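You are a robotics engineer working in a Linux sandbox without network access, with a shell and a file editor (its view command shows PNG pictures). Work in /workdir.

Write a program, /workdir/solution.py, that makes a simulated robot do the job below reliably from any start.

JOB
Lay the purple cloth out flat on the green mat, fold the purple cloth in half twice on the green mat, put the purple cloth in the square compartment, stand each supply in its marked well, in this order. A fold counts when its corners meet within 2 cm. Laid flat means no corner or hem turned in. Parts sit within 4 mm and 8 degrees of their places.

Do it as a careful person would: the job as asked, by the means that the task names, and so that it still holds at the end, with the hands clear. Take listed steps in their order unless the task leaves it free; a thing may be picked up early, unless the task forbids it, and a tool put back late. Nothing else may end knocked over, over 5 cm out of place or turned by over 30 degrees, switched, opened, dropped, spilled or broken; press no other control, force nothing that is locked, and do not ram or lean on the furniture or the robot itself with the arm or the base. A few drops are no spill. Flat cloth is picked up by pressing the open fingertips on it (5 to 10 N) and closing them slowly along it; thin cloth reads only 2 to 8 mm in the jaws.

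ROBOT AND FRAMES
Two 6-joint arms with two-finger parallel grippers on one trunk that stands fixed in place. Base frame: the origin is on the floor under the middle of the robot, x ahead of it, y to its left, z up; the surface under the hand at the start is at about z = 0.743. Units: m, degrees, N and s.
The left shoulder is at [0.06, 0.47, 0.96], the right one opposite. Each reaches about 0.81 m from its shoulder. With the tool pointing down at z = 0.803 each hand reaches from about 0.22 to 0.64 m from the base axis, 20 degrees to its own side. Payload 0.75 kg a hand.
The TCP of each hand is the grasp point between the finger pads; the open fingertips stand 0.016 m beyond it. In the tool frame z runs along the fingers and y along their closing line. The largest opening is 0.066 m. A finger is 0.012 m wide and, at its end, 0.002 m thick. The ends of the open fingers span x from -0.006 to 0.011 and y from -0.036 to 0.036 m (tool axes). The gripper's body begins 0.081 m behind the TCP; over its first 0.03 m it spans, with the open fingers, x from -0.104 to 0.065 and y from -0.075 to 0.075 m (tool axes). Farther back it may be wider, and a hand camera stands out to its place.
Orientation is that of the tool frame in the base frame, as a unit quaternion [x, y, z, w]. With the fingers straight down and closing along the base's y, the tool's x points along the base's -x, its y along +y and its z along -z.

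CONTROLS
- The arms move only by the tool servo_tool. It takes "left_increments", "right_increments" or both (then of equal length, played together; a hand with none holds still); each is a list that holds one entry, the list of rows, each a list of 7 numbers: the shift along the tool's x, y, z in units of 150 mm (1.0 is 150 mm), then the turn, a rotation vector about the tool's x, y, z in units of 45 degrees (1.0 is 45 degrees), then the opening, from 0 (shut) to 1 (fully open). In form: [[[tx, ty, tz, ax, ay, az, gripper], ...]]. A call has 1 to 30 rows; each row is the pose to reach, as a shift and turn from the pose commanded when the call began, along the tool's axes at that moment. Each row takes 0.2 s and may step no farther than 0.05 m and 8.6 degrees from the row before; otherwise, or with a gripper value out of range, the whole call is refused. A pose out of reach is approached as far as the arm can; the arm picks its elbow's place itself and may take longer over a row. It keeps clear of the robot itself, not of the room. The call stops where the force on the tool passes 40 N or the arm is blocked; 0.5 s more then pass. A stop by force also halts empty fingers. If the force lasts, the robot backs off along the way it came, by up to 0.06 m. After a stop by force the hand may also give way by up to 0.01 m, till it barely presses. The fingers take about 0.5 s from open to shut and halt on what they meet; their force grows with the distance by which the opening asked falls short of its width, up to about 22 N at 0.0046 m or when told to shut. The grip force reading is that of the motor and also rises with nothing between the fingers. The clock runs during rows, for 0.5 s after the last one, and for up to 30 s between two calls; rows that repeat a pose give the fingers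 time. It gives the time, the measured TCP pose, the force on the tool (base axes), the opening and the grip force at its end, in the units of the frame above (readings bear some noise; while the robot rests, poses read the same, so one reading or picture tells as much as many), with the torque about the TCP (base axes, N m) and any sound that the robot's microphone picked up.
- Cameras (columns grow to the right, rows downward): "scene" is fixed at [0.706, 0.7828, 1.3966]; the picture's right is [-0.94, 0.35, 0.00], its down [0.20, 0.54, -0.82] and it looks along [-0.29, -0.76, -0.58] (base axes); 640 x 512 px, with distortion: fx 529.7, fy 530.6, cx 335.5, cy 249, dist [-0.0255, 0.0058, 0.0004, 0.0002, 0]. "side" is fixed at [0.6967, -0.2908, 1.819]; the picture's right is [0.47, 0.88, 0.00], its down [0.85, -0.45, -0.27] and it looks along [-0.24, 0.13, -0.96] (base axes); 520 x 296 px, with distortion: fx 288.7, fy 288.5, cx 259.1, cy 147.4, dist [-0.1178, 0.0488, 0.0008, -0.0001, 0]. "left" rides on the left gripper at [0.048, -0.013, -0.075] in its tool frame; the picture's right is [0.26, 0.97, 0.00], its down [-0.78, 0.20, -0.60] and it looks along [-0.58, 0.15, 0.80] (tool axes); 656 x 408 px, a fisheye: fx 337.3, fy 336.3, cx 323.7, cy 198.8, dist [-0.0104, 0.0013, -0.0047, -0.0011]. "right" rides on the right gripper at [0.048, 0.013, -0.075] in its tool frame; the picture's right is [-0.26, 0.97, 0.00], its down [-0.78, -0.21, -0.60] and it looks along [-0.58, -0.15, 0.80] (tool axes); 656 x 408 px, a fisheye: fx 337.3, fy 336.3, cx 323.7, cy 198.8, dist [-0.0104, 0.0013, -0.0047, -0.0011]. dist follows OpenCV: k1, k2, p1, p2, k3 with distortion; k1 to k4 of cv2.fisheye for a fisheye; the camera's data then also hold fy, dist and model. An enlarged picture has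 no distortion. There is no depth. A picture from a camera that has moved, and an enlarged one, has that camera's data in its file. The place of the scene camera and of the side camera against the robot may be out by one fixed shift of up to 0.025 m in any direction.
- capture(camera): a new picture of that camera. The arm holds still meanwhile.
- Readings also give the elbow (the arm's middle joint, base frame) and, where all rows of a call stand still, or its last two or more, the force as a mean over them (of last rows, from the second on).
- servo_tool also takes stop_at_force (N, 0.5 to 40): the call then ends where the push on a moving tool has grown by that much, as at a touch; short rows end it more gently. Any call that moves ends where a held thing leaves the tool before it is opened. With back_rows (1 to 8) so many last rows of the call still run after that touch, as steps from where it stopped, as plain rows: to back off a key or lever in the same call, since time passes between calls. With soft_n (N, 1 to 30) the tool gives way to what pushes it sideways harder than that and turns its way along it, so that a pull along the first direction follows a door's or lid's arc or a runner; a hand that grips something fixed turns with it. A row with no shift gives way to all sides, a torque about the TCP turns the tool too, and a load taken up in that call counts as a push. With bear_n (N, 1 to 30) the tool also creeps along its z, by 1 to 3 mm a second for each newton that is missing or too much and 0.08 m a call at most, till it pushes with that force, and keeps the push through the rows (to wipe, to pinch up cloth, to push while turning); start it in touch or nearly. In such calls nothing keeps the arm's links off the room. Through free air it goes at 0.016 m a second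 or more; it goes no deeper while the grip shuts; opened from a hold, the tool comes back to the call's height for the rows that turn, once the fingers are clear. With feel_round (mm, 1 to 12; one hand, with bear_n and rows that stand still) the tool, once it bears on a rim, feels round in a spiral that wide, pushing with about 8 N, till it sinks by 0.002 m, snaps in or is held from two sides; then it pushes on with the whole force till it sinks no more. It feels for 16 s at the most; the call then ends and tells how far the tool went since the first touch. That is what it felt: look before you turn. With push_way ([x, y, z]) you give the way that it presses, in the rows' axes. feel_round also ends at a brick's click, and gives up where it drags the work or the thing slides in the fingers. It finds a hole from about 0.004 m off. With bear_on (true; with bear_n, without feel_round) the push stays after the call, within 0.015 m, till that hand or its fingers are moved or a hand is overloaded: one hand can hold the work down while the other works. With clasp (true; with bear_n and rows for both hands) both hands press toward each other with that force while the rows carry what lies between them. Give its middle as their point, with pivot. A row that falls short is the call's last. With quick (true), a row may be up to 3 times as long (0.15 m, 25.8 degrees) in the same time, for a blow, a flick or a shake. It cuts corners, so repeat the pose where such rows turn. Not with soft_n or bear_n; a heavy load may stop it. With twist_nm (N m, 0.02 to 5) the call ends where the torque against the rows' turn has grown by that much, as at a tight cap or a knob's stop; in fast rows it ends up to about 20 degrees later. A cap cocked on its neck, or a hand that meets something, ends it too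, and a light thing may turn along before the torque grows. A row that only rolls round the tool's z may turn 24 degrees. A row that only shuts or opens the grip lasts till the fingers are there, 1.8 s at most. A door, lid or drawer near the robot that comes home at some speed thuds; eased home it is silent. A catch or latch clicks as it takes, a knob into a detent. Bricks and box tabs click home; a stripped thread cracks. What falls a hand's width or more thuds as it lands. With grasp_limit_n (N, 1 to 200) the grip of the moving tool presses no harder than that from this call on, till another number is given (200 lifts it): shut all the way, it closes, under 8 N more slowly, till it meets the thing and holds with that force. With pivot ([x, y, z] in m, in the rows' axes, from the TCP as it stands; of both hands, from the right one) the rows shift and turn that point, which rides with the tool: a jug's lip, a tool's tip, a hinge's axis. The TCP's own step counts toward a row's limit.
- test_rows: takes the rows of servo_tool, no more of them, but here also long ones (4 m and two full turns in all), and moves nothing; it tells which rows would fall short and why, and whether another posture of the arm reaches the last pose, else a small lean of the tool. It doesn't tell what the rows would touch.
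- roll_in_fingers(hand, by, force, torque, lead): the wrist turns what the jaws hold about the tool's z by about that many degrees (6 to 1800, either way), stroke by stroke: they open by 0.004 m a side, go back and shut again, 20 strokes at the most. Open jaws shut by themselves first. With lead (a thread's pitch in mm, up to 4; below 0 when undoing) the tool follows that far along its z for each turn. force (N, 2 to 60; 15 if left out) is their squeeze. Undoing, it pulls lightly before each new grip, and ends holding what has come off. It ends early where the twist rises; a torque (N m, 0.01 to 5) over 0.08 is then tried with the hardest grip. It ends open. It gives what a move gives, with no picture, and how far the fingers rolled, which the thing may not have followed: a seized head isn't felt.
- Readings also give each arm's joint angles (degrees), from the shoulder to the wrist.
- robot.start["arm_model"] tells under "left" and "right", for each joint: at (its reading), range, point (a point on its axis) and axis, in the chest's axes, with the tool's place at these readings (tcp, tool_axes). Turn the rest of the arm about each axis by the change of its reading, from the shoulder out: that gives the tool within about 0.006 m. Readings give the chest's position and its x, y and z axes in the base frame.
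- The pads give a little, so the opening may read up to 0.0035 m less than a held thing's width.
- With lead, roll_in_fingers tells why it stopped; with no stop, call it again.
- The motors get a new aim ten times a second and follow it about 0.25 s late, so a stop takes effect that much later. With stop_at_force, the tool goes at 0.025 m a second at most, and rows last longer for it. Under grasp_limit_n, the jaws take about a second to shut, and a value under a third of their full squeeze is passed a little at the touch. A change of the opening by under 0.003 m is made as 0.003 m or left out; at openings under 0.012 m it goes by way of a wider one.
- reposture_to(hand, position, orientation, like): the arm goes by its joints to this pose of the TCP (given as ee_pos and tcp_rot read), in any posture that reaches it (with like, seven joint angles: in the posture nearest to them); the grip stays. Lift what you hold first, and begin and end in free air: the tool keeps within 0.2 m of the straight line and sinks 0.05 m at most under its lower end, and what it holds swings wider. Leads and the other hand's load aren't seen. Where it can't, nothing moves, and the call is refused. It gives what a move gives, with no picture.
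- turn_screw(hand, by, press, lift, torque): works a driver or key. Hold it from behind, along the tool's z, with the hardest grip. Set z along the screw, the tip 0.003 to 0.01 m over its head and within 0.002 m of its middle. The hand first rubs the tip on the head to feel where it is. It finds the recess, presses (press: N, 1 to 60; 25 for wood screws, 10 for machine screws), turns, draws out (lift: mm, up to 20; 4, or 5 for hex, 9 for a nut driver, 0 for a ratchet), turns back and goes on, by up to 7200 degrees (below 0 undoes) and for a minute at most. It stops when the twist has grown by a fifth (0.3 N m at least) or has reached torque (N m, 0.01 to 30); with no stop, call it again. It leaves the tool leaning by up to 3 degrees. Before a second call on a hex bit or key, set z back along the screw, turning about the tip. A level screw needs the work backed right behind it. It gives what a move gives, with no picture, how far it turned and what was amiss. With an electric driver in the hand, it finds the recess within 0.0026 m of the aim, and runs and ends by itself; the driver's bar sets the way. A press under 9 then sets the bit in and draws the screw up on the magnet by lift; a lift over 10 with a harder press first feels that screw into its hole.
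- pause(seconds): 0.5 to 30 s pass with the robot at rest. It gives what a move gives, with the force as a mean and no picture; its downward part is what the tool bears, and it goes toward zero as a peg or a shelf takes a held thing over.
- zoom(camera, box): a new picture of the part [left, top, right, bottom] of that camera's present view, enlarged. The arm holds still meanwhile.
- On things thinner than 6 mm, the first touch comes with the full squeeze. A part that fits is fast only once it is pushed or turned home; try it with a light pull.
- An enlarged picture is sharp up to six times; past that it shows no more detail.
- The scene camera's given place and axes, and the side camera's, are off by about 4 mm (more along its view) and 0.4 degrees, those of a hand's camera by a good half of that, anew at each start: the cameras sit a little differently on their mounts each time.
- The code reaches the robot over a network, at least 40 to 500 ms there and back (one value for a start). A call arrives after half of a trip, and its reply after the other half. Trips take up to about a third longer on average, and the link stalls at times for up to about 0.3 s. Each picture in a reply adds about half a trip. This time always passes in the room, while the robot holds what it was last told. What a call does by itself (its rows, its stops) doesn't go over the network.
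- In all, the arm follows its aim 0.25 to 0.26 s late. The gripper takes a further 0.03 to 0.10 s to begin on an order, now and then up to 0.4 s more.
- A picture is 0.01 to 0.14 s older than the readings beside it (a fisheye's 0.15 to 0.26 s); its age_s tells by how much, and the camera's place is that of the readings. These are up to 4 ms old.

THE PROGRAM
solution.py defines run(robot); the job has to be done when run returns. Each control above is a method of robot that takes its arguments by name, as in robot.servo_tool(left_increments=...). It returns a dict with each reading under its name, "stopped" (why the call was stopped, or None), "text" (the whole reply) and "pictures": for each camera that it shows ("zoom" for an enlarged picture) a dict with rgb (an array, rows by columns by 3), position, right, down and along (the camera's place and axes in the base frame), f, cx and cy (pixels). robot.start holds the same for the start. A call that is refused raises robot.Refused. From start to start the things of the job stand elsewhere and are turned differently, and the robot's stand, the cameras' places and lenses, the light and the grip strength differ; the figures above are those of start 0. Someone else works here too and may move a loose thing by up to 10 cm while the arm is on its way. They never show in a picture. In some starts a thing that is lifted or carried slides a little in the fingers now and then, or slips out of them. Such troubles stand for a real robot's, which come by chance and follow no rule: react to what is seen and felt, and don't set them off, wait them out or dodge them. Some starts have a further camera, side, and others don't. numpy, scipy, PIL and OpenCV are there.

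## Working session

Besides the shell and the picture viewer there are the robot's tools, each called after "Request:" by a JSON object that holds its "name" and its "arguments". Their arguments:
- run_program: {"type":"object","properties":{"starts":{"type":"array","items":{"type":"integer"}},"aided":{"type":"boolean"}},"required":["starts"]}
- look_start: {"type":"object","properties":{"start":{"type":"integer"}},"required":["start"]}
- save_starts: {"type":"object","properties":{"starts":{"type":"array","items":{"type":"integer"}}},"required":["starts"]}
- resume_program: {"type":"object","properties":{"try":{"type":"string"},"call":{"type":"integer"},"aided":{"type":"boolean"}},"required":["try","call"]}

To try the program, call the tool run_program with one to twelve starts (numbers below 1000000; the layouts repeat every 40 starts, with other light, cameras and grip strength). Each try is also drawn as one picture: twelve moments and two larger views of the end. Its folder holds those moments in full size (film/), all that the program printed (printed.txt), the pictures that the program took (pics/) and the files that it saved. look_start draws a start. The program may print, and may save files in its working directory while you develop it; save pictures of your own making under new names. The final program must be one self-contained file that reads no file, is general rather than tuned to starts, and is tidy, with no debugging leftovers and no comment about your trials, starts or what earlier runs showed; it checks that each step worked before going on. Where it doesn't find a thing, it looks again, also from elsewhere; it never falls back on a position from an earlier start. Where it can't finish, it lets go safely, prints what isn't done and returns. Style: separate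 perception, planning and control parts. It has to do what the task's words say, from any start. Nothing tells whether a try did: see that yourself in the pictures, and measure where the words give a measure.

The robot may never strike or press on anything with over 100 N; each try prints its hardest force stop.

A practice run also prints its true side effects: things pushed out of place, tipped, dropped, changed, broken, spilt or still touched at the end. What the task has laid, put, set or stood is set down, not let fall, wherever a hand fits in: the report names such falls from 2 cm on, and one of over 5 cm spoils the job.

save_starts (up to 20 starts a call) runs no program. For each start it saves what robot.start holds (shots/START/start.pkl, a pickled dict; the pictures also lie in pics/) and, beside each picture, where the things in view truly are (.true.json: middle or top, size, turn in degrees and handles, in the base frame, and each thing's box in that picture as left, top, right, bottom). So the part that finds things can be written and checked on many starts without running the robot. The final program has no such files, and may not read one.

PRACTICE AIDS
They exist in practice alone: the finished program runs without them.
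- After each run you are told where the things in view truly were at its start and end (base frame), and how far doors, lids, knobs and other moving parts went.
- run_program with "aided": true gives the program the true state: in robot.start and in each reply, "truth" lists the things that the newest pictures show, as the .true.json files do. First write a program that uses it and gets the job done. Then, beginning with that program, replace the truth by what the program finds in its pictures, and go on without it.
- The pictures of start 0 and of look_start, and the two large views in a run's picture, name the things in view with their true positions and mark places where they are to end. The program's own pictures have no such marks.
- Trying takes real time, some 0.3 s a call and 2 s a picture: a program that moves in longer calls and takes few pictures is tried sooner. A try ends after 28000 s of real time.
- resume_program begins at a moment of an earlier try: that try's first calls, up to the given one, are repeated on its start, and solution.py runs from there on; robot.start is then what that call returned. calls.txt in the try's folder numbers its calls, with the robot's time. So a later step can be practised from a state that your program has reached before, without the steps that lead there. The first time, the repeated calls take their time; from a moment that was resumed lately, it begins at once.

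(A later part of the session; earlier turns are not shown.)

```bash
cd /workdir/dev; cat src/30_cloth_view.py src/40_arm.py
```

```text
# ======================================================================================
# Perception: the cloth
# ======================================================================================

CLOTH_SIDE = 0.33
OUTLINE_STEP = 0.002


def cloth_masks(view):
    """Where a picture shows the cloth, and where a dark part of the robot hides the table."""
    red, blue, bright = view.tints()
    purple = morph((blue > 0.28) & (red > -0.05) & (red < blue + 0.1), cv2.MORPH_OPEN, 1)
    petal = (bright > 95) & (blue > -0.08) & (red > -0.15) & (red < 0.45)
    leaf = (red < 0.02) & (blue < red - 0.25)
    grain = (view.eye[2] - MAT_Z) / view.focal[0]
    cloth = purple | (petal & (ndimage.distance_transform_edt(~purple) * grain < 0.010))
    cloth = morph(cloth | (leaf & morph(cloth, cv2.MORPH_CLOSE, min(0.008 / grain, 20))), cv2.MORPH_CLOSE, 2)
    red, blue, bright = view.tints(1.5)
    dark = ~cloth & (red > -0.15) & (bright < np.where(blue > -0.22, 110, 55))
    return cloth, morph(morph(dark, cv2.MORPH_OPEN, 3), cv2.MORPH_DILATE, 4)


def evenly_spaced(loop, step):
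    closed = np.vstack([loop, loop[:1]])
    run = np.append(0.0, np.cumsum(length(np.diff(closed, axis=0))))
    marks = np.arange(0.0, run[-1], step)
    return np.column_stack([np.interp(marks, run, closed[:, k]) for k in (0, 1)])


class Silhouette:
    """The cloth's shape from above, each part taken from the steepest view that shows it."""

    def __init__(self, views, centre, half=0.32, z=MAT_Z + 0.002):
        self.grid = Grid(centre, half, 0.001)
        points = at_height(self.grid.xy, z)
        vote = np.zeros(points.shape[:2])
        for view in views:
            cloth, hidden = cloth_masks(view)
            says = view.from_above(np.where(hidden, 0.0, 2.0 * cloth - 1), points)
            vote += says * unit(view.eye - points)[..., 2] ** 6
        self.known = vote != 0
        loops = outlines(morph(morph(vote > 0, cv2.MORPH_CLOSE, 4), cv2.MORPH_OPEN, 1))
        self.mask = np.zeros(vote.shape, np.uint8)
        cv2.fillPoly(self.mask, [loop.astype(np.int32) for loop in loops[:1]], 1)
        self.area = self.mask.sum() * self.grid.step ** 2
        self.found = self.area > 0.002
        if self.found:
            self.centre = self.grid.xy[self.mask > 0].mean(0)
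            loop = ndimage.gaussian_filter1d(self.grid.place(loops[0][::-1]), 1.0, axis=0, mode="wrap")
            self.outline = evenly_spaced(loop, OUTLINE_STEP)
            self.depths = (ndimage.distance_transform_edt(self.mask)
                           - ndimage.distance_transform_edt(1 - self.mask)) * self.grid.step

    def depth(self, xy):
        """How far inside the outline the points lie."""
        return sample(self.depths, self.grid.cell(np.atleast_2d(xy)))

    def entry(self, xy, inward):
        """Where a line through the point enters the cloth."""
        line = xy + np.arange(-0.04, 0.16, 0.001)[:, None] * inward
        return line[(self.depth(line) > 0).argmax()]

    def along(self, index, distance=0.0):
        """The outline's point at that distance anticlockwise from the given one."""
        return self.outline[(index + int(round(distance / OUTLINE_STEP))) % len(self.outline)]

    def angles(self, scale):
        """The inner angle at each point of the outline, in degrees."""
        every = np.arange(len(self.outline))
        ahead, behind = (self.along(every, d) - self.outline for d in (scale, -scale))
        return np.degrees(np.arctan2((across(ahead) * behind).sum(1), (ahead * behind).sum(1))) % 360

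    def tips(self):
        """Indices of the outline's pointed places."""
        angles = (self.angles(0.016) + self.angles(0.036)) / 2
        return np.flatnonzero((angles == ndimage.minimum_filter1d(angles, 21, mode="wrap")) & (angles < 150))

    def stretch(self, first, last):
        """The outline from one index anticlockwise to another."""
        return self.along(first + np.arange((last - first) % len(self.outline) + 1))

    def quadrangle(self):
        """The corners of four straight edges fitted to the outline: near left, near right, far right, far left."""
        corners = cv2.boxPoints(cv2.minAreaRect((self.outline * 1000).astype(np.float32))).astype(float) / 1000
        for _ in range(2):
            inward = across(unit(np.roll(corners, -1, 0) - corners))
            nearest = ((self.outline[:, None] - corners) * inward).sum(-1).argmin(1)
            if np.bincount(nearest, minlength=4).min() < 8:
                break
            lines = np.array([cv2.fitLine(self.outline[nearest == k] * 1000, cv2.DIST_HUBER, 1.0, 0.01, 0.001)[:, 0]
                              for k in range(4)], float)
            normals = across(lines[:, :2])
            if np.abs((normals * inward).sum(1)).min() < 0.95:
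                break
            offsets = (normals * lines[:, 2:]).sum(1) / 1000
            corners = np.array([np.linalg.solve(normals[[k - 1, k]], offsets[[k - 1, k]]) for k in range(4)])
        return np.roll(corners, -int(unit(np.roll(corners, -1, 0) - corners)[:, 1].argmin()), 0)

    def sides(self):
        corners = self.quadrangle()
        return length(np.roll(corners, -1, 0) - corners)

    def faults(self):
        """For each corner of the quadrangle and each edge after it: how far the outline strays from it."""
        corners = self.quadrangle()
        edges = [np.abs(self.depth(np.linspace(corners[k], corners[(k + 1) % 4], 40)[4:-4])).max() for k in range(4)]
        return length(self.outline[:, None] - corners).min(0), np.array(edges)

    def agrees_with(self, view, point):
        """Whether a hand's picture shows the cloth round the point where this silhouette has it."""
        places = Grid(point, 0.07, 0.003).xy.reshape(-1, 2)
        pixels = view.project(at_height(places, point[2] + 0.003))
        cloth, hidden = (sample(mask, pixels) > 0.5 for mask in cloth_masks(view))
        depth = self.depth(places)
        telling = view.shows(pixels) & ~hidden & (np.abs(depth) > 0.012)
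        return (cloth != (depth > 0))[telling].sum() <= 0.2 * telling.sum()


def edge_offset(view, point, inward, reach=0.03):
    """How far from the point, along `inward`, a hand's picture has the cloth's edge; or None."""
    cloth, hidden = cloth_masks(view)
    steps, found = np.arange(-reach, reach, 0.0005), []
    for aside in np.linspace(-0.006, 0.006, 5):
        pixels = view.project(point + aside * np.cross(inward, UP) + steps[:, None] * inward)
        first = (sample(cloth, pixels, 0.0) > 0.5).argmax()
        if first > 3 and sample(hidden, pixels[first - 3:first], 1.0).max() < 0.5:
            found.append(steps[first])
    return np.median(found) if found else None


def corner_ahead(view, point, ahead, aside):
    """The cloth's corner that lies farthest ahead of the point and to one side, from a hand's picture; or None."""
    cloth, hidden = cloth_masks(view)
    pixels = np.vstack([np.zeros((0, 2))] + [loop for loop in outlines(cloth) if len(loop) > 60])
    offsets = view.on_plane(pixels, point[2]) - point
    near = (offsets @ ahead > 0.008) & (length(offsets) < 0.17)
    if not near.any():
        return None
    best = np.where(near, offsets @ (ahead + aside), -1.0).argmax()
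    clear = view.shows(pixels[best], 4) and sample(morph(hidden, cv2.MORPH_DILATE, 3), pixels[[best]])[0] < 0.5
    return point + offsets[best] if clear else None
# ======================================================================================
# Planning: the arms' kinematics and reach
# ======================================================================================

FULL_OPENING = 0.066
LOWEST_ELBOW = math.radians(12.5)

# Spheres that cover the gripper: the centre from the fingertips in tool axes, and the radius.
HAND_SPHERES = np.array([[0.0, 0.0, -0.035, 0.028], [0.0, 0.035, -0.075, 0.025], [0.0, -0.035, -0.075, 0.025],
                         [0.0, 0.05, -0.125, 0.035], [0.0, -0.05, -0.125, 0.035], [-0.08, 0.0, -0.125, 0.035],
                         [0.04, 0.0, -0.11, 0.03], [0.0, 0.0, -0.165, 0.045], [0.0, 0.0, -0.215, 0.04]])


class Arm:
    """One arm's geometry, and a learnt model of how its true pose differs from its readings."""

    def __init__(self, model, chest):
        points = carry(chest, np.array(model["point"]))
        self.shoulder = points[1]
        self.upper = length(points[3] - points[1])
        self.fore = length(points[5] - points[3])
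        self.hand = length(carry(chest, np.array(model["tcp"])) - points[5])
        self.reach = self.upper + self.fore - 0.014
        self.tip = pose(TIP)
        self.information = np.eye(18)
        self.error = np.zeros(18)

    def jacobian(self, tool):
        """The tool's twist per radian of each joint, in the elbow-up posture."""
        wrist = tool[:3, 3] - self.hand * tool[:3, 2]
        out = wrist - self.shoulder
        span = min(length(out), self.upper + self.fore - 0.004)
        hinge = unit(np.cross(UP, out))
        rise = math.acos((span ** 2 + self.upper ** 2 - self.fore ** 2) / (2 * span * self.upper))
        elbow = self.shoulder + turn(-hinge * rise) @ unit(out) * self.upper
        forearm = unit(wrist - elbow)
        axes = np.array([UP, hinge, hinge, forearm, unit(np.cross(forearm, tool[:3, 2])), tool[:3, 2]])
        pivots = np.array([self.shoulder, self.shoulder, elbow, wrist, wrist, wrist])
        return np.vstack([np.cross(axes, tool[:3, 3] - pivots).T, axes.T])

    def error_basis(self, tool):
        """Twists from one standard deviation of each joint offset, tool offset and base offset."""
        zero, one, axes = np.zeros((3, 3)), np.eye(3), tool[:3, :3]
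        lever = np.cross(one, tool[:3, 3] - self.shoulder).T
        return np.hstack([self.jacobian(tool) * [0.01, 0.01, 0.015, 0.04, 0.03, 0.04],
                          np.vstack([axes, zero]) * 0.005, np.vstack([zero, axes]) * 0.01,
                          np.vstack([one, zero]) * 0.02, np.vstack([lever, one]) * 0.015])

    def correction(self, reading):
        return nudge(self.error_basis(reading) @ self.error, reading[:3, 3])

    def certainty(self, reading):
        basis = self.error_basis(reading)
        spread = basis @ np.linalg.solve(self.information, basis.T)
        return np.linalg.inv(spread + np.linalg.inv(twist_prior(0.001, 0.2)))

    def learn(self, reading, twist, information):
        """Take in a sighting that found the corrected pose still off by `twist`."""
        basis = self.error_basis(reading)
        total = twist_between(reading, nudge(twist, reading[:3, 3]) @ self.correction(reading) @ reading)
        noise = np.linalg.inv(information + twist_prior(0.1, 20)) + np.linalg.inv(twist_prior(0.00025, 0.06))
        weighted = basis.T @ np.linalg.inv(noise)
        self.information += weighted @ basis
        self.error += np.linalg.solve(self.information, weighted @ (total - basis @ self.error))

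    def tips_at(self, reading):
        return self.correction(reading) @ reading @ self.tip

    def reading_for(self, tips):
        tool = tips @ np.linalg.inv(self.tip)
        reading = tool
        for _ in range(3):
            reading = np.linalg.inv(self.correction(reading)) @ tool
        return reading

    def azimuth(self, point):
        return bearing(np.asarray(point)[:2] - self.shoulder[:2])

    def wrist(self, tips):
        """Where the joint readings have the wrist at this fingertip pose."""
        return carry(self.reading_for(tips), [0.0, 0.0, -self.hand])

    def slack(self, wrists):
        """How much farther out the wrist could be, given the arm's length and the shoulder's range."""
        out = wrists - self.shoulder
        r, z = length(out[..., :2]), out[..., 2]
        from_elbow = np.hypot(r - self.upper * math.cos(LOWEST_ELBOW), z - self.upper * math.sin(LOWEST_ELBOW))
        low = z < r * math.tan(LOWEST_ELBOW)
        return np.minimum(self.reach - np.hypot(r, z), np.where(low, self.fore - from_elbow, 1.0))

    def within_reach(self, tips, toward=None, most=80.0):
        """The pose with its tips swung toward a bearing just as far as the reach demands; or None."""
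        point, wrist = tips[:3, 3], self.wrist(tips)
        if self.slack(wrist) >= -0.002:
            return tips
        hinge = np.cross(heading(self.azimuth(point) if toward is None else toward), UP)
        swings = turn(np.radians(np.arange(0.0, most + 0.1, 0.5))[:, None] * hinge)
        backs = swings @ tips[:3, 2] * -(self.hand + TIP[2])
        best = 0
        for _ in range(2):
            best = np.minimum(self.slack(wrist + backs - backs[best]), 0.0).argmax()
            swung = pose(point, swings[best] @ tips[:3, :3])
            wrist = self.wrist(swung)
        return swung if self.slack(wrist) >= -0.002 else None

    def reaching(self, point, yaw=None, least_tilt=0.0):
        """A fingertip pose in free air, at the point or else as near to it as the arm gets."""
        outward = self.azimuth(point)
        axes = tool_axes(outward if yaw is None else yaw, least_tilt, outward)
        most = np.interp(point[2] - MAT_Z, [0.0, 0.12], [42.0, 68.0]) - least_tilt
        for short in np.arange(0.0, 0.5, 0.005):
            found = self.within_reach(pose(point - short * heading(outward), axes), most=max(most, 0.0))
            if found is not None:
                return found
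        raise Setback("a place is out of reach")

    def sweep(self, start, end, count):
        """Poses on the straight way between two, within reach and with the wrist rolling within its range."""
        ends = []
        for t in (start, end):
            yaw, lean = yaw_and_lean(t[:3, :3])
            outward = self.azimuth(t[:3, 3])
            ends.append(np.array([*t[:3, 3], outward + wrap(yaw - outward), *lean[:2]]))
        way = [pose(v[:3], tool_axes(v[3], length(v[4:]), bearing(v[4:]))) for v in np.linspace(*ends, count + 1)[1:]]
        swung = [self.within_reach(t, most=30.0) for t in way[:-1]]
        return [t if s is None else s for t, s in zip(way, swung)] + [end]

    def spheres(self, tips):
        """Spheres that cover the gripper and the forearm."""
        wrist = carry(tips, HAND_SPHERES[-1, :3])
        back = unit(0.3 * UP - heading(self.azimuth(wrist)))
        centres = np.vstack([carry(tips, HAND_SPHERES[:, :3]), wrist + np.outer([0.06, 0.12, 0.18, 0.24], back)])
        return centres, np.append(HAND_SPHERES[:, 3], [0.04] * 4)

    def room_from_platform(self, tips):
        """The gripper's distance from the platform that carries the arms."""
        beyond = carry(self.reading_for(tips) @ self.tip, HAND_SPHERES[:, :3]) - self.shoulder - [0.11, 0.0, -0.125]
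        return (length(np.maximum(beyond[:, ::2], 0.0)) - HAND_SPHERES[:, 3]).min()


def room_between(arms, poses):
    (a, a_radii), (b, b_radii) = (arms[h].spheres(poses[h]) for h in HANDS)
    return (length(a[:, None] - b) - a_radii[:, None] - b_radii).min()
```

```bash
cd /workdir/dev; cat src/50_cloth_plan.py src/60_rig.py
```

```text
# ======================================================================================
# Planning: holds on the cloth and the ways to lay it
# ======================================================================================
# A hold is a dict from hand to fingertip pose.
#
# In a nip one fingertip presses on the cloth `bite` inside its edge, and the other sweeps up to it along
# `way`: the hem then stands up flat between the jaws. `tips` is the level pose with the tips on the edge.
Nip = collections.namedtuple("Nip", "tips way bite layers")

NIP_BITE = 0.019
FLAP = 0.012
CORNER_INSET = 0.017
HAND_ROOM = 0.02
PLATFORM_ROOM = 0.006
MOST_ROLL = 150.0
FARTHEST_HANG = 0.72


def work_centre(mat):
    """The place on the mat for the open cloth that both arms reach best."""
    return np.array([np.clip(0.46, mat[0] - 0.022, mat[0] + 0.026), mat[1] + 0.02, MAT_Z])


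def middle_of(hold):
    return np.mean([tips[:3, 3] for tips in hold.values()], 0)


def line_of(hold):
    """From the right hand's fingertips to the left hand's."""
    return at_height(hold["left"][:3, 3] - hold["right"][:3, 3], 0.0)


def moved(hold, shift):
    return {h: shifted(tips, shift) for h, tips in hold.items()}


def placed(hold, middle, swing):
    """The hold moved to a new middle and turned by so many degrees."""
    move = nudge(np.append(middle - middle_of(hold), UP * math.radians(swing)), middle_of(hold))
    return {h: move @ tips for h, tips in hold.items()}


def widened(hold, extra):
    return {h: shifted(tips, SIDE[h] * unit(line_of(hold)) * extra / 2) for h, tips in hold.items()}


def reachable(arms, hold):
    """The poses in free air, each swung outward if the reach demands it."""
    swung = {h: arms[h].within_reach(tips, most=70.0) for h, tips in hold.items()}
    return {h: arms[h].reaching(tips[:3, 3], yaw_and_lean(tips[:3, :3])[0]) if swung[h] is None else swung[h]
            for h, tips in hold.items()}


def level_pose(arm, point, yaw, least_tilt=0.0):
    """A pose with both fingertips at the point's height that the arm reaches, clear of its platform; or None."""
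    outward = arm.azimuth(point)
    tips = arm.within_reach(pose(point, tool_axes(yaw, least_tilt)), outward + wrap(yaw - outward, 180.0),
                            43.0 - least_tilt)
    return tips if tips is not None and arm.room_from_platform(tips) > PLATFORM_ROOM else None


def nip_options(arm, point, inward, bite=NIP_BITE, layers=1, least_tilt=0.0):
    """(cost, nip) for a point on the cloth's edge, the most upright and square to the edge first."""
    options = []
    for quarter, skew in itertools.product((90, -90), (0, 10, -10, 20, -20, 32, -32, 46, -46, 65, -65)):
        way, outward = heading(bearing(inward) + skew), arm.azimuth(point)
        depth = bite / math.cos(math.radians(min(abs(skew), 40)))
        roll = abs(wrap(bearing(way) + quarter - outward))
        if roll < MOST_ROLL:
            farthest = point + way * (depth if way @ heading(outward) > 0 else 0.3 * depth)
            tips = level_pose(arm, farthest, bearing(way) + quarter, least_tilt)
            if tips is not None:
                tilt = length(yaw_and_lean(tips[:3, :3])[1])
                options.append(((skew / 28) ** 2 + (tilt / 30) ** 2 + roll / 600,
                                Nip(pose(point, tips[:3, :3]), way, depth, layers)))
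    return sorted(options, key=lambda option: option[0])


def closed(nips):
    """The hold in which the nips end."""
    return {h: shifted(nip.tips, nip.way * nip.bite) for h, nip in nips.items()}


def best_pair(arms, options, room=HAND_ROOM):
    """The cheapest nips for both hands that keep them clear of each other; or None."""
    for pair in sorted(itertools.product(*options), key=lambda pair: pair[0][0] + pair[1][0]):
        nips = {h: nip for h, (_, nip) in zip(HANDS, pair)}
        if min(room_between(arms, hold) for hold in (closed(nips), {h: n.tips for h, n in nips.items()})) > room:
            return nips
    return None


def edge_options(arm, shape, index, distance, bite, z=MAT_Z):
    """Nip options at that distance along the outline from one of its points."""
    inward = across(unit(shape.along(index, distance + 0.014) - shape.along(index, distance - 0.014)))
    return nip_options(arm, at_height(shape.along(index, distance), z), inward, bite)


def single_nip(arms, shape, index, bite, hands=HANDS, z=MAT_Z):
    """The better hand's nip beside a tip of the outline; or None."""
    options = [(cost - 2 * SIDE[h] * shape.outline[index, 1], {h: nip}) for h in hands for sense in (1, -1)
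               for cost, nip in edge_options(arms[h], shape, index, sense * bite, bite, z)[:1]]
    return min(options, key=lambda option: option[0])[1] if options else None


def double_nip(arms, shape, spots, bite):
    """Nips at two spots (a tip's index and a distance from it), and each hand's yaw for the taut edge; or None."""
    spots = sorted(spots, key=lambda spot: -shape.along(*spot)[1])
    runs = {h: bearing(shape.along(k, d + 0.02 * np.sign(d)) - shape.along(k, d - 0.014 * np.sign(d)))
            for h, (k, d) in zip(HANDS, spots)}
    nips = best_pair(arms, [edge_options(arms[h], shape, *spot, bite) for h, spot in zip(HANDS, spots)])
    if nips is None:
        return None
    return nips, {h: -90 * SIDE[h] * np.sign(-nip.tips[:3, 0] @ heading(runs[h])) for h, nip in nips.items()}


def likely_hems(shape):
    """(log odds, first, last) that the outline runs along one hem between two of its tips, the likeliest first."""
    angles, found = shape.angles(0.016), []
    for pair in itertools.combinations(shape.tips(), 2):
        spots = shape.outline[list(pair)]
        chord, normal = length(spots[1] - spots[0]) / CLOTH_SIDE, across(unit(spots[1] - spots[0]))
        bulge, ends = min((np.abs((shape.stretch(*ends) - spots[0]) @ normal).max(), ends)
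                          for ends in (pair, pair[::-1]))
        blunt = np.maximum(angles[list(pair)] - 95, 0).sum()
        found.append((24 * abs((shape.centre - spots[0]) @ normal) - 5 * bulge - 0.038 * blunt - 0.7
                      - 4 * max(0.93 - chord, 0) - 28 * max(chord - 1.02, 0.5 - chord, 0), *ends))
    return sorted(found, reverse=True)


def farthest_pair(shape):
    """Indices of the outline's two points farthest apart, the one nearer to the robot first."""
    apart = length(shape.outline[:, None] - shape.outline)
    return sorted(np.unravel_index(apart.argmax(), apart.shape), key=lambda k: shape.outline[k, 0])


def squared_up(arms, hold, yaws, middle, share):
    """The hold moved to a new middle, and turned by that share toward lying along y with the given yaws."""
    poses = placed(hold, middle, share * wrap(90 - bearing(line_of(hold))))
    for h, tips in hold.items():
        outward = arms[h].azimuth(tips[:3, 3])
        yaw = outward + wrap(yaw_and_lean(tips[:3, :3])[0] - outward)
        poses[h] = pose(poses[h][:3, 3], tool_axes(yaw + share * (yaws[h] - yaw)))
    return poses


def draping(end, way, drop, run):
    """Holds that draw cloth, hanging `drop` long, over the table along `way` and down to the end poses."""
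    knee = 0.82 * drop
    return [moved(end, UP * height - way * back)
            for back, height in ((run, drop + 0.025), (run - 0.02, drop), (min(knee + 0.02, run - 0.05), knee),
                                 (0.04, 0.035), (0.0, 0.0))]


def end_options(arm, corner, other, inward, inset=CORNER_INSET, **kind):
    """Nip options on the edge between two corners, beside the first."""
    return nip_options(arm, at_height(corner + inset * unit(other - corner), MAT_Z), inward, **kind)
# ======================================================================================
# Control: motion and cameras
# ======================================================================================

ROW_SHIFT = 0.049
ROW_TURN = math.radians(8.4)
JOINT_FRICTION = np.radians([0.15, 0.9, 0.5, 0.25, 0.3, 0.3])
JOINT_STIFFNESS = np.array([150.0, 500.0, 420.0, 40.0, 80.0, 40.0])
USUAL_POSTURE = [0.0, 0.0, 0.0, 90.0, 0.0, 80.0, 0.0]


class Rig:
    """Moves the fingertips to true poses in the table frame and takes corrected pictures.

    The table frame is the base frame, turned about the mat's middle to lie square with the mat.
    """

    def __init__(self, robot):
        self.robot = robot
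        self.state = robot.start
        self.fixed = [c for c in ("scene", "side") if c in robot.start["pictures"]]
        self.gain = {}
        self.camera_fix = {c: np.eye(4) for c in self.fixed}
        self.opening = {h: float(np.clip(self.state[h + "_opening"], 0, FULL_OPENING)) for h in HANDS}
        self.droop = {h: np.zeros(6) for h in HANDS}
        self.adrift = set()
        self.set_frame(np.eye(4))
        self.command = {h: self.base_reading(h) for h in HANDS}

    def set_frame(self, frame):
        self.frame = frame
        start = self.robot.start
        chest = frame @ pose(start["chest position"], np.array(start["chest axes"]).T)
        self.arms = {h: Arm(start["arm_model"][h], chest) for h in HANDS}

    # ---- readings

    def base_reading(self, hand):
        return pose(self.state[hand + "_ee_pos"], Rotation.from_quat(self.state[hand + "_tcp_rot"]).as_matrix())

    def reading(self, hand):
        return self.frame @ self.base_reading(hand)

    def tips(self, hand):
        return self.arms[hand].tips_at(self.reading(hand))

    def place(self, hand):
        return self.tips(hand)[:3, 3]

    def gap(self, hand):
        return self.state[hand + "_opening"]

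    def force(self, hand):
        return self.frame[:3, :3] @ self.state.get(hand + "_mean force", self.state[hand + "_force"])

    # ---- motion

    def pause(self, seconds=0.5):
        self.state = self.robot.pause(seconds=seconds)

    def commands_for(self, hand, path, rest):
        """Base-frame commands that lead the joints by their friction and droop along a fingertip path."""
        arm, before, commands = self.arms[hand], self.reading(hand), []
        for tips in path:
            aim = arm.reading_for(tips)
            jacobian = arm.jacobian(aim)
            travel = np.linalg.lstsq(jacobian, twist_between(before, aim), rcond=0.01)[0]
            lead = JOINT_FRICTION * np.tanh(travel / JOINT_FRICTION * 2)
            commands.append(nudge(jacobian @ (lead + self.droop[hand]), aim[:3, 3]) @ aim)
            before = aim
        if rest:
            commands += [commands[-1], nudge(arm.jacobian(before) @ self.droop[hand], before[:3, 3]) @ before]
        return [np.linalg.inv(self.frame) @ c for c in commands]

    def send(self, commands, openings, **options):
        """Play base-frame commands, split so that every row and call is within the limits."""
        hands = list(commands)
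        stretch = 3 if options.get("quick") else 1
        rows, before = [], self.command
        for k in range(len(commands[hands[0]])):
            moves = {h: twist_between(before[h], commands[h][k]) for h in hands}
            parts = int(max(max(length(m[:3]) / ROW_SHIFT, length(m[3:]) / ROW_TURN)
                            for m in moves.values()) / stretch) + 1
            rows += [{h: (nudge(moves[h] * part / parts, before[h][:3, 3]) @ before[h],
                          openings[h][min(k, len(openings[h]) - 1)]) for h in hands}
                     for part in range(1, parts + 1)]
            before = {h: commands[h][k] for h in hands}
        for first in range(0, len(rows), 30):
            increments = {}
            for h in hands:
                origin, listed = np.linalg.inv(self.command[h]), []
                for row in rows[first:first + 30]:
                    self.command[h], self.opening[h] = row[h]
                    step = origin @ self.command[h]
                    listed.append([*(step[:3, 3] / 0.15), *(np.degrees(turn_vector(step[:3, :3])) / 45),
                                   np.clip(self.opening[h] / FULL_OPENING, 0, 1)])
                increments[h + "_increments"] = [np.array(listed).tolist()]
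            self.state = self.robot.servo_tool(**increments, **options)
            if self.state["stopped"] or "out of reach" in self.state["text"]:
                self.command.update({h: self.base_reading(h) for h in hands})
                self.adrift.update(hands)
                return False
        return True

    def reposture(self, hand, tips):
        """Go by the joints to a pose in free air; after that the commanded pose is known exactly."""
        command = self.commands_for(hand, [tips], True)[-1]
        try:
            self.state = self.robot.reposture_to(hand=hand, position=command[:3, 3].tolist(), like=USUAL_POSTURE,
                                                 orientation=Rotation.from_matrix(command[:3, :3]).as_quat().tolist())
        except self.robot.Refused:
            return
        self.command[hand] = self.base_reading(hand) if self.state["stopped"] else command
        self.adrift.discard(hand)

    def follow(self, paths, opening=None, rest=False, **options):
        """Play fingertip paths of equal length, one pose a row; False if the robot stopped short.

        `opening` is a width, or one width a row. With `rest` the arms end without drift.
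        """
        commands = {h: self.commands_for(h, path, rest) for h, path in paths.items()}
        openings = {h: np.atleast_1d(self.opening[h] if opening is None else opening) for h in paths}
        return self.send(commands, openings, **options)

    def route(self, stops, pace=0.045):
        """Paths through each hand's list of poses, the hands passing their n-th poses together."""
        paths = {h: [self.tips(h)] for h in stops}
        for leg in zip(*stops.values()):
            moves = [twist_between(paths[h][-1], t) for h, t in zip(stops, leg)]
            count = int(max(max(length(m[:3]) / pace, length(m[3:]) / (0.92 * ROW_TURN)) for m in moves)) + 1
            for h, t in zip(stops, leg):
                paths[h] += self.arms[h].sweep(paths[h][-1], t, count)
        return {h: path[1:] for h, path in paths.items()}

    def go(self, stops, opening=None, pace=0.045, rest=False, **options):
        """Move through free air; coming to rest also teaches how far the joints droop."""
        done = self.follow(self.route(stops, pace), opening, rest, **options)
        if done and rest:
            for h, poses in stops.items():
                self.droop[h] += 0.7 * np.clip(self.joint_error(h, poses[-1]), -0.04, 0.04)
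        return done

    def joint_error(self, hand, tips):
        aim = self.arms[hand].reading_for(tips)
        return np.linalg.lstsq(self.arms[hand].jacobian(aim), twist_between(self.reading(hand), aim), rcond=0.01)[0]

    def settle(self, goals, tolerance, tries=3):
        """Correct the hands' poses until their fingertips are within the tolerance."""
        for _ in range(tries):
            if all(length(self.place(h) - t[:3, 3]) < tolerance for h, t in goals.items()):
                break
            self.go({h: [t] for h, t in goals.items()}, rest=True)

    def push_along(self, shifts, opening=None, **options):
        """Play shifts from the present commands, one a row, as for pressing or gripping where the arms stand."""
        commands = {h: [shifted(self.command[h], s @ self.frame[:3, :3]) for s in rows] for h, rows in shifts.items()}
        openings = {h: np.atleast_1d(self.opening[h] if opening is None else opening) for h in shifts}
        return self.send(commands, openings, **options)

    def work_fingers(self, twists, openings):
        """Play twists about the fingertips from the present commands, going on where cloth slips in the jaws."""
        back = np.linalg.inv(self.frame)
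        commands = {h: [back @ nudge(twist, self.place(h)) @ self.frame @ self.command[h] for twist in rows]
                    for h, rows in twists.items()}
        done = 0
        while done < len(openings):
            if self.send({h: rows[done:] for h, rows in commands.items()}, {h: openings[done:] for h in commands}):
                break
            slipped = re.search(r"stopped in row (\d+).*held thing", self.state["text"])
            if not slipped:
                return False
            done += max(int(slipped.group(1)) - 1, 1)
        return True

    def push(self, shifts, opening=None, rows=1, **options):
        return self.push_along({h: [shift] * rows for h, shift in shifts.items()}, opening, **options)

    def give(self, hand, force):
        """The shift of the command that makes the soft joints exert this force at the fingertips."""
        lever = self.arms[hand].jacobian(self.reading(hand))[:3]
        return lever @ (lever.T @ force / JOINT_STIFFNESS)

    def grip(self, hands, opening, **options):
        return self.push({h: np.zeros(3) for h in hands}, opening, np.size(opening), **options)

    # ---- pictures

    def develop(self, camera, picture):
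        view = View(picture, self.frame)
        fix = self.camera_fix[camera] if camera in self.fixed else self.arms[camera].correction(self.reading(camera))
        view.pose = fix @ view.nominal
        if self.gain.get(camera) is None:
            self.gain[camera] = colour_gain(view)
        if self.gain[camera] is not None:
            view.rgb = view.rgb * self.gain[camera]
        return view

    def first_view(self, camera):
        return self.develop(camera, self.robot.start["pictures"][camera])

    def look(self, camera):
        return self.develop(camera, self.robot.capture(camera=camera)["pictures"][camera])

    def look_at(self, camera, points):
        """A fixed camera's picture, enlarged to the part that holds the points."""
        whole = self.first_view(camera)
        pixels = whole.project(points)
        low = np.clip(pixels.min(0), 0, whole.size - 40)
        high = np.clip(pixels.max(0), low + 40, whole.size)
        box = [int(v) for v in (*low, *high)]
        return self.develop(camera, self.robot.zoom(camera=camera, box=box)["pictures"]["zoom"])
```

```bash
cd /workdir/dev; cat src/70_calibrate.py src/75_cloth_moves.py
```

```text
# ======================================================================================
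# Control: calibration on the mat
# ======================================================================================

# Fingertip poses for sighting the mat: ahead of its middle, outward, up, yaw toward the inside, tilt.
SIGHTING_POSES = ((-0.10, 0.17, 0.20, 25, 0), (-0.10, 0.15, 0.09, 10, 0), (0.06, 0.17, 0.09, 85, 0),
                  (0.02, 0.13, 0.06, 50, 30), (-0.09, 0.17, 0.07, 75, 10))


def parking_pose(rig, hand):
    arm = rig.arms[hand]
    return pose(at_height(arm.shoulder + 0.30 * heading(8 * SIDE[hand]), MAT_Z + 0.26), tool_axes())


def park(rig, hands=HANDS):
    """Raise the hands and swing them out of the fixed cameras' view of the mat."""
    stops = {}
    for h in hands:
        raised = at_height(rig.place(h), max(rig.place(h)[2], MAT_Z + 0.13))
        yaw, lean = yaw_and_lean(rig.tips(h)[:3, :3])
        stops[h] = [rig.arms[h].reaching(raised, yaw, length(lean)), parking_pose(rig, h)]
    rig.go(stops)
    for h in rig.adrift.intersection(hands):
        rig.reposture(h, parking_pose(rig, h))


def locate_mat(rig):
    """Fix the table frame on the mat and correct the fixed cameras; gives the mat's middle."""
    for camera in rig.fixed * 2:
        found = find_mat(rig.look(camera))
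        if found:
            break
    else:
        raise Setback("the green mat was not found")
    mat, yaw = found
    rig.set_frame(nudge(np.array([0, 0, 0, 0, 0, -math.radians(yaw)]), mat))
    for camera in rig.fixed:
        view = rig.look_at(camera, at_height(box_corners(mat, MAT_HALF + 0.03), MAT_Z))
        sighting = sight_on_mat(view, mat, view.eye, twist_prior(0.03, 1.0))
        if sighting:
            rig.camera_fix[camera] = nudge(sighting[0], view.eye)
    return mat


def refine_arm(arm, view, reading, mat, use_grid=True):
    """Let the mat in a hand's picture refine that arm's model; False if the mat was not made out."""
    view.pose = arm.correction(reading) @ view.nominal
    sighting = sight_on_mat(view, mat, reading[:3, 3], arm.certainty(reading), use_grid)
    if sighting:
        arm.learn(reading, *sighting)
        view.pose = arm.correction(reading) @ view.nominal
    return bool(sighting)


def calibrate_arms(rig, mat):
    """Sight the mat's border from several postures, then its grid, then the hand's own fingers."""
    shots = {h: [] for h in HANDS}
    for count, (ahead, outward, up, yaw, tilt) in enumerate(SIGHTING_POSES * 2):
        if count >= len(SIGHTING_POSES) and min(map(len, shots.values())) >= 4:
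            break
        rig.go({h: [rig.arms[h].reaching(mat + [ahead, outward * SIDE[h], up], -yaw * SIDE[h], tilt)] for h in HANDS},
               opening=(0.06, 0.04)[count % 2], rest=True)
        for h in HANDS:
            view = rig.look(h)
            if refine_arm(rig.arms[h], view, rig.reading(h), mat, use_grid=False):
                shots[h].append((view, rig.reading(h), rig.gap(h)))
    for h, arm in rig.arms.items():
        if sum(refine_arm(arm, view, reading, mat) for view, reading, _ in shots[h]) < 2:
            raise Setback(f"the {h} hand's camera could not make out the mat")
        for view, reading, _ in shots[h]:  #D
            view.pose = arm.correction(reading) @ view.nominal  #D
            q = sight_on_mat(view, mat, reading[:3, 3], arm.certainty(reading))  #D
            if q is None or length(q[0][:3]) > 0.0006: say("CAL", h, q and q[0] * [1000, 1000, 1000, 57, 57, 57])  #D
        for view, _, _ in shots[h]:
            view.pose = view.nominal
        arm.tip = pose(TIP - camera_seat(shots[h]))
        say("seat", h, (TIP - arm.tip[:3, 3]) * 1000, "droop", np.degrees(rig.droop[h]).round(2))  #D
# ======================================================================================
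# Control: handling the cloth
# ======================================================================================

EMPTY_GAP = 0.0007
PRESS_FORCE = 8.0
GATHERED_GAP = 0.008
TAUT_FORCE = 3.5
FINGER_STEP = {1: 0.00045, 2: 0.0014}


def survey(rig, centre, half=MAT_HALF + 0.04, hands=HANDS, z=MAT_Z + 0.002):
    """The cloth's silhouette round a place; without the overhead camera the hands' cameras help out."""
    views = [rig.look_at(camera, at_height(box_corners(centre, half), MAT_Z)) for camera in rig.fixed]
    if "side" not in rig.fixed:
        aside = 0.16 + 0.10 * (len(hands) - 1)
        rig.go({h: [rig.arms[h].reaching(centre + [-0.03, aside * SIDE[h], 0.36], -90 * SIDE[h])] for h in hands},
               opening=FULL_OPENING, rest=True)
        views += [rig.look(h) for h in hands]
    return Silhouette(views, centre, z=z)


def holding(rig, hands):
    return all(rig.gap(h) > EMPTY_GAP for h in hands)


def travel(rig, holds, **options):
    """Pass through a list of holds in free air."""
    holds = [reachable(rig.arms, hold) for hold in holds]
    return rig.go({h: [hold[h] for hold in holds] for h in holds[0]}, **options)


def touch(rig, hold, force):
    """Come to rest just above the poses, then press the fingertips on the table."""
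    hover = reachable(rig.arms, moved(hold, UP * 0.012))
    rig.settle(hover, 0.0015, 2)
    if not rig.follow({h: [shifted(t, UP * 0.004), shifted(t, rig.give(h, -UP * force / 2))] for h, t in hold.items()}):
        return False
    for _ in range(2):
        excess = {h: rig.force(h) - UP * force for h in hold}
        shifts = {h: rig.give(h, 0.6 * np.clip(f, -7, 7)) for h, f in excess.items() if length(f / [4, 4, 2]) > 1}
        if shifts and not rig.push(shifts):
            return False
    say("  force", err(rig, hold), [rig.force(h).round(1) for h in hold], "level", [round(float(rig.tips(h)[2, 1]) * 57.3, 1) for h in hold])  #D
    return True


def nip_roll(nip, opening):
    """The turn that keeps the sweeping fingertip on the table while the other one stands on the cloth."""
    return np.cross(nip.way, UP) * FINGER_STEP[nip.layers] / max(opening, 0.01)


def take(rig, nips, shape, force=PRESS_FORCE):
    """Check the cloth's edge from close by, nip it and lift it a little; gives the hold, or None."""
    opening = max(nip.bite for nip in nips.values()) + 0.008
    hold = {h: pose(nip.tips[:3, 3] + nip.way * (nip.bite - opening / 2), turn(nip_roll(nip, opening)) @ nip.tips[:3, :3])
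            for h, nip in nips.items()}
    if not travel(rig, [moved(hold, UP * 0.09), moved(hold, UP * 0.035)], opening=opening, rest=True):
        return None
    for h, nip in nips.items():
        view = rig.look(h)
        if not shape.agrees_with(view, nip.tips[:3, 3]):
            say("RES DISAGREE", h)  #D
            if 0:  #D
                return None
        offset = edge_offset(view, nip.tips[:3, 3] + UP * 0.002 * nip.layers, nip.way)
        say("  edge", h, offset and mm(offset))  #D
        hold[h] = shifted(hold[h], nip.way * np.clip(offset or 0.0, -0.015, 0.015))
    if not touch(rig, hold, force):
        return None
    widths = np.linspace(opening, GATHERED_GAP, 7)[1:]
    rig.work_fingers({h: [np.append(nip.way * (opening - w) / 2, nip_roll(nip, w) - nip_roll(nip, opening))
                          for w in widths] for h, nip in nips.items()}, widths)
    rig.work_fingers({h: [np.append(nip.way * 0.003 + rig.give(h, UP * force * ease), np.zeros(3))
                          for ease in (0.3, 0.5, 0.7, 1.0)] for h, nip in nips.items()}, [GATHERED_GAP, 0.0, 0.0, 0.0])
    hold = {h: pose(hold[h][:3, 3] + nip.way * opening / 2, nip.tips[:3, :3]) for h, nip in nips.items()}
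    travel(rig, [moved(hold, UP * 0.04)], opening=0.0, pace=0.014)
    say("RES nipped", [(h[0], round(rig.gap(h) * 1000, 1), mm(n.bite), round(length(yaw_and_lean(n.tips[:3, :3])[1])), mm((true_corners()[length(true_corners() - rig.place(h)).argsort()[:n.layers]] - rig.place(h)) @ np.array([np.cross(n.way, UP), n.way, UP]).T)) for h, n in nips.items()])  #D
    return hold


def let_go(rig, hold, outward, opening=0.026):
    """Open the jaws while moving on just above the table, so that the flaps in them are laid outward."""
    holds = [reachable(rig.arms, {h: shifted(t, outward[h] * d) for h, t in hold.items()})
             for d in (0.004, 0.008, 0.013, 0.022, 0.036)]
    rig.follow({h: [step[h] for step in holds] for h in hold}, np.array([0.3, 0.6, 1.0]) * opening)


def put_back(rig, hold, nips):
    """Give up a hold where it was taken."""
    back = {h: shifted(t, UP * 0.006 - nips[h].way * 0.006) for h, t in hold.items()}
    travel(rig, [back], pace=0.02)
    let_go(rig, back, {h: -nips[h].way for h in hold})


def pick_up(rig, nips, shape):
    """A hold with cloth in every hand; or else None, with the hands parked."""
    hold = take(rig, nips, shape)
    if hold and holding(rig, hold):
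        return hold
    if hold:
        put_back(rig, hold, nips)
    park(rig)
    return None


def tension(rig):
    line = unit(rig.base_reading("left")[:3, 3] - rig.base_reading("right")[:3, 3])
    return line @ np.subtract(rig.state["right_force"], rig.state["left_force"]) / 2


def stretch(rig, hold, widest=0.41):
    """Draw the hands apart until the cloth between them is just taut; gives the width gained."""
    extra = 0.0
    while tension(rig) < TAUT_FORCE and length(line_of(hold)) + extra < widest and holding(rig, hold):
        extra += 0.016
        travel(rig, [widened(hold, extra)])
    say("RES  taut", round(length(line_of(hold)) + extra, 3), round(tension(rig), 1), [rig.gap(h) for h in hold])  #D
    return extra - np.clip(0.002 * (tension(rig) - 1.5), 0.0, 0.02)


def trail(rig, hand, mat):
    """Let the cloth hang from one hand, then draw it along the mat so that its lowest corner trails."""
    arm, side = rig.arms[hand], SIDE[hand]
    near, far = max(mat[0] - 0.17, 0.27), min(mat[0] + 0.19, 0.63)
    places = [at_height(rig.place(hand), max(rig.place(hand)[2] - MAT_Z, 0.10)), at_height(mat, 0.46),
              [near, mat[1] - 0.19 * side, 0.48], [near + 0.05, mat[1] + 0.02 * side, 0.32],
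              [far - 0.02, mat[1] + 0.18 * side, 0.035], [far, mat[1] + 0.19 * side, 0.008]]
    poses = [arm.reaching(np.add(place, UP * MAT_Z), -50 * side) for place in places]
    rig.go({hand: poses})
    let_go(rig, {hand: poses[-1]}, {hand: heading(35 * side)})
    park(rig)


def spread(rig, hold, yaws, mat):
    """Let the cloth hang taut between the hands and draw it down on the mat toward the robot."""
    drop, way = CLOTH_SIDE - FLAP, heading(180.0)
    last = work_centre(mat) + [FLAP - CLOTH_SIDE / 2, 0.0, 0.006]
    run = min(drop + 0.11, FARTHEST_HANG - last[0])
    start, first = middle_of(hold) + UP * 0.08, last - way * run + UP * (drop + 0.04)
    extra = max(0.23 - length(line_of(hold)), 0.0)
    rise = [widened(squared_up(rig.arms, hold, yaws, start + share * (first - start) + UP * lift, share), share * extra)
            for share, lift in ((0.5, 0.12), (1.0, 0.0))]
    travel(rig, [moved(hold, UP * 0.08)] + rise)
    end = moved(widened(rise[-1], stretch(rig, rise[-1])), last - first)
    travel(rig, draping(end, way, drop, run))
    say("laid", err(rig, end), round(tension(rig), 1), [rig.gap(h) for h in hold])  #D
    let_go(rig, end, {h: way for h in HANDS})
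    park(rig)


def iron(rig, shape, mat):
    """Press on two corners with shut fingers and drag the open cloth into place, which also smooths it."""
    corners, centre, inset = shape.quadrangle(), work_centre(mat), 0.02
    away = -1.0 if shape.centre[0] > centre[0] - 0.002 else 1.0
    starts = {}
    for h, (own, opposite, other) in zip(HANDS, ((0, 3, 1), (1, 2, 0)) if away < 0 else ((3, 0, 2), (2, 1, 3))):
        inward = unit(corners[opposite] - corners[own])
        edge = shape.entry(corners[own] + inset * unit(corners[other] - corners[own]), inward)
        starts[h] = at_height(edge + 0.012 * inward, MAT_Z)
    x = np.mean([start[0] for start in starts.values()])
    x += away * max(away * (centre[0] - x) + CLOTH_SIDE / 2 - 0.01, 0.018)
    width = max(length(starts["left"] - starts["right"]) + 0.002, CLOTH_SIDE - 2 * inset + 0.008)
    shifts = {h: np.array([x, centre[1] + SIDE[h] * width / 2, MAT_Z]) - starts[h] for h in HANDS}
    hold = {}
    for h, arm in rig.arms.items():
        for back in np.arange(0.0, 0.2, 0.005):
            place = starts[h] + shifts[h] + [-away * back, 0.0, 0.0]
            tips = arm.reaching(place, None if away > 0 else -10 * SIDE[h])
            hold[h] = shifted(tips, -shifts[h])
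            if length(tips[:3, 3] - place) < 0.001 and arm.room_from_platform(tips) > PLATFORM_ROOM:
                break
    hold = reachable(rig.arms, hold)
    if travel(rig, [moved(hold, UP * 0.08), moved(hold, UP * 0.012)], opening=0.0, rest=True) and touch(rig, hold, 5.0):
        rig.push_along({h: np.outer(np.linspace(0, 1, 7)[1:], shifts[h]) for h in HANDS})
    park(rig)


def fetch_heap(rig, mat, bite):
    """Bring the cloth from beside the mat onto it."""
    centre = mat + [0.08, 0.35, 0.0]
    shape = survey(rig, centre, 0.24, ["left"], MAT_Z)
    angles = shape.angles(0.02)
    for index in sorted(shape.tips(), key=lambda k: angles[k] / 2000 + 0.3 * shape.outline[k, 1]
                        - length(shape.outline[k] - shape.centre)):
        nips = single_nip(rig.arms, shape, index, bite, ["left"], TABLE_Z)
        if nips:
            break
    draw(shape, closed(nips), "heap")  #D
    if not pick_up(rig, nips, shape):
        return False
    rig.go({"left": [rig.arms["left"].reaching(at_height(shape.centre + [0.02, -0.05], MAT_Z + 0.44))]})
    trail(rig, "left", mat)
    return True


def is_open(shape):
    """Whether all four corners show, so that smoothing is all that is left to do."""
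    return shape.area > 0.88 * CLOTH_SIDE ** 2 and shape.sides().min() > 0.295 and shape.faults()[0].max() < 0.011


def is_flat(shape, mat, slack=0.0):
    corners, (blunt, wavy) = shape.quadrangle(), shape.faults()
    return (shape.sides().min() > 0.325 - slack and blunt.max() < 0.008 + slack and wavy.max() < 0.006 + slack
            and (np.abs(corners - mat[:2]) < MAT_HALF + 0.002 + slack).all())


def unfolding_moves(shape, last_move, last_area, inset):
    """Two-handed holds worth trying on this silhouette, the most promising first."""
    share, hems = shape.area / CLOTH_SIDE ** 2, likely_hems(shape)
    if share > 0.65:
        def merit(odds, first, last):
            chord = shape.outline[last] - shape.outline[first]
            was_held = last_move == "hem" and chord[1] < -0.8 * length(chord)
            return (0.3 * max(odds, 0.0) + 3 - 12 * max(0.98 - length(chord) / CLOTH_SIDE, 0) - was_held
                    - 0.5 * abs(unit(chord)[0]))
        hems = sorted(((merit(*hem), *hem[1:]) for hem in hems if hem[0] > -1.5), reverse=True)
    stuck = last_move == "hem" and shape.area < min(last_area * 1.1, 0.65 * CLOTH_SIDE ** 2)
    moves = [("hem", [(first, inset), (last, -inset)]) for odds, first, last in hems if odds > -0.3 and not stuck]
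    near, far = farthest_pair(shape)
    if last_move != "skew" and length(shape.outline[near] - shape.outline[far]) > 1.06 * CLOTH_SIDE:
        moves += [("skew", [(far, -sense * inset), (near, sense * 0.07)]) for sense in (1, -1)]
    if last_move == "skew":
        moves += [("hem", [(first, inset), (last, -inset)]) for odds, first, last in hems[:1] if odds > -1.0]
    return moves


def lay_flat(rig, mat):
    last_move, last_area, misses, ironed = "trail", 0.0, 0, 0
    for count in range(16):
        shape = survey(rig, mat)
        report("RES %d after %s: area %.2f" % (count, last_move, shape.area / CLOTH_SIDE ** 2))  #D
        if shape.area > 0.8 * CLOTH_SIDE ** 2: say("RES   faults", mm(shape.faults()), mm(shape.sides()))  #D
        if is_flat(shape, mat, 0.001 * ironed):
            draw(shape, {}, "flat")  #D
            return shape
        if is_open(shape) and ironed < 2:
            draw(shape, {}, "iron")  #D
            iron(rig, shape, mat)
            ironed += 1
            continue
        bite = NIP_BITE + 0.002 + 0.008 * (misses % 4)
        plans = ((move, double_nip(rig.arms, shape, spots, bite))
                 for move, spots in unfolding_moves(shape, last_move, last_area, bite - 0.002))
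        move, (nips, yaws) = next(((move, plan) for move, plan in plans if plan), ("trail", (None, None)))
        nips = nips or next(filter(None, (single_nip(rig.arms, shape, k, bite) for k in farthest_pair(shape))))
        draw(shape, closed(nips), move)  #D
        hold = pick_up(rig, nips, shape)
        if not hold:
            misses += 1
            continue
        last_move, last_area, misses, ironed = move, shape.area, 0, 0
        if yaws:
            spread(rig, hold, yaws, mat)
        else:
            trail(rig, *hold, mat)


def fold_over(rig, hold, way, hem, insets, layers):
    """Drag the far end of the held cloth to `hem`, then carry the held end over along `way` and lay it there.

    `insets` tells how far from its corner each hand holds, for the hands that go by the corners.
    """
    sense = np.sign(np.cross(UP, way) @ line_of(hold))
    swing = wrap(bearing(way) + 90 * sense - bearing(line_of(hold)))
    end = placed(hold, hem - way * FLAP, swing)
    stages = [moved(hold, UP * 0.07)] + [moved(end, UP * up - way * back) for back, up in ((0.19, 0.18), (0.14, 0.135))]
    for back, up, reach in ((0.065, 0.07, 0.06), (0.028, 0.038, 0.028)):
        travel(rig, stages + [moved(end, UP * up - way * back)], pace=0.025, rest=True)
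        if not holding(rig, hold):
            return False
        stages, views, line = [], {h: rig.look(h) for h in HANDS}, unit(line_of(end))
        z = MAT_Z + 0.002 * layers
        ahead = {h: edge_offset(views[h], at_height(end[h][:3, 3] + way * FLAP, z), -way, reach) for h in HANDS}
        seen = [a for a in ahead.values() if a is not None] or [0.0]
        goal = {h: shifted(end[h], -way * (seen[0] if ahead[h] is None else ahead[h])) for h in HANDS}
        corners = {h: corner_ahead(views[h], at_height(rig.place(h), z), way, SIDE[h] * line) for h in insets}
        aside = [(c - end[h][:3, 3]) @ line - SIDE[h] * insets[h] for h, c in corners.items() if c is not None]
        say("RES look", {h[0]: a and mm(a) for h, a in ahead.items()}, mm(aside), "corner err", [c is not None and mm(min(c - true_corners(), key=lambda v: length(v * [1, 1, 3]))) for c in corners.values()])  #D
        swing = wrap(bearing(line_of(goal)) - bearing(line))
        end = placed(end, middle_of(goal) + line * np.clip(np.mean(aside or 0.0), -reach, reach), swing)
        way = heading(bearing(way) + swing)
    end = moved(end, UP * (0.002 + 0.004 * layers))
    travel(rig, [moved(end, UP * 0.012 - way * 0.006), end], pace=0.02, rest=True)
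    report("RES laid %s" % err(rig, end))  #D
    held = holding(rig, hold)
    let_go(rig, end, {h: way for h in HANDS})
    park(rig)
    return held


def first_fold(rig, shape, mat):
    """Fold the near hem over to the far one."""
    left, right = shape.quadrangle()[:2]
    inward = across(unit(right - left))
    nips = best_pair(rig.arms, [end_options(rig.arms["left"], left, right, inward),
                                end_options(rig.arms["right"], right, left, inward)])
    hold = nips and pick_up(rig, nips, shape)
    hem = np.array([max(0.475, mat[0] - 0.005), mat[1] + 0.008, MAT_Z])
    return bool(hold) and fold_over(rig, hold, heading(-14.0), hem, {h: CORNER_INSET for h in HANDS}, 1)
```

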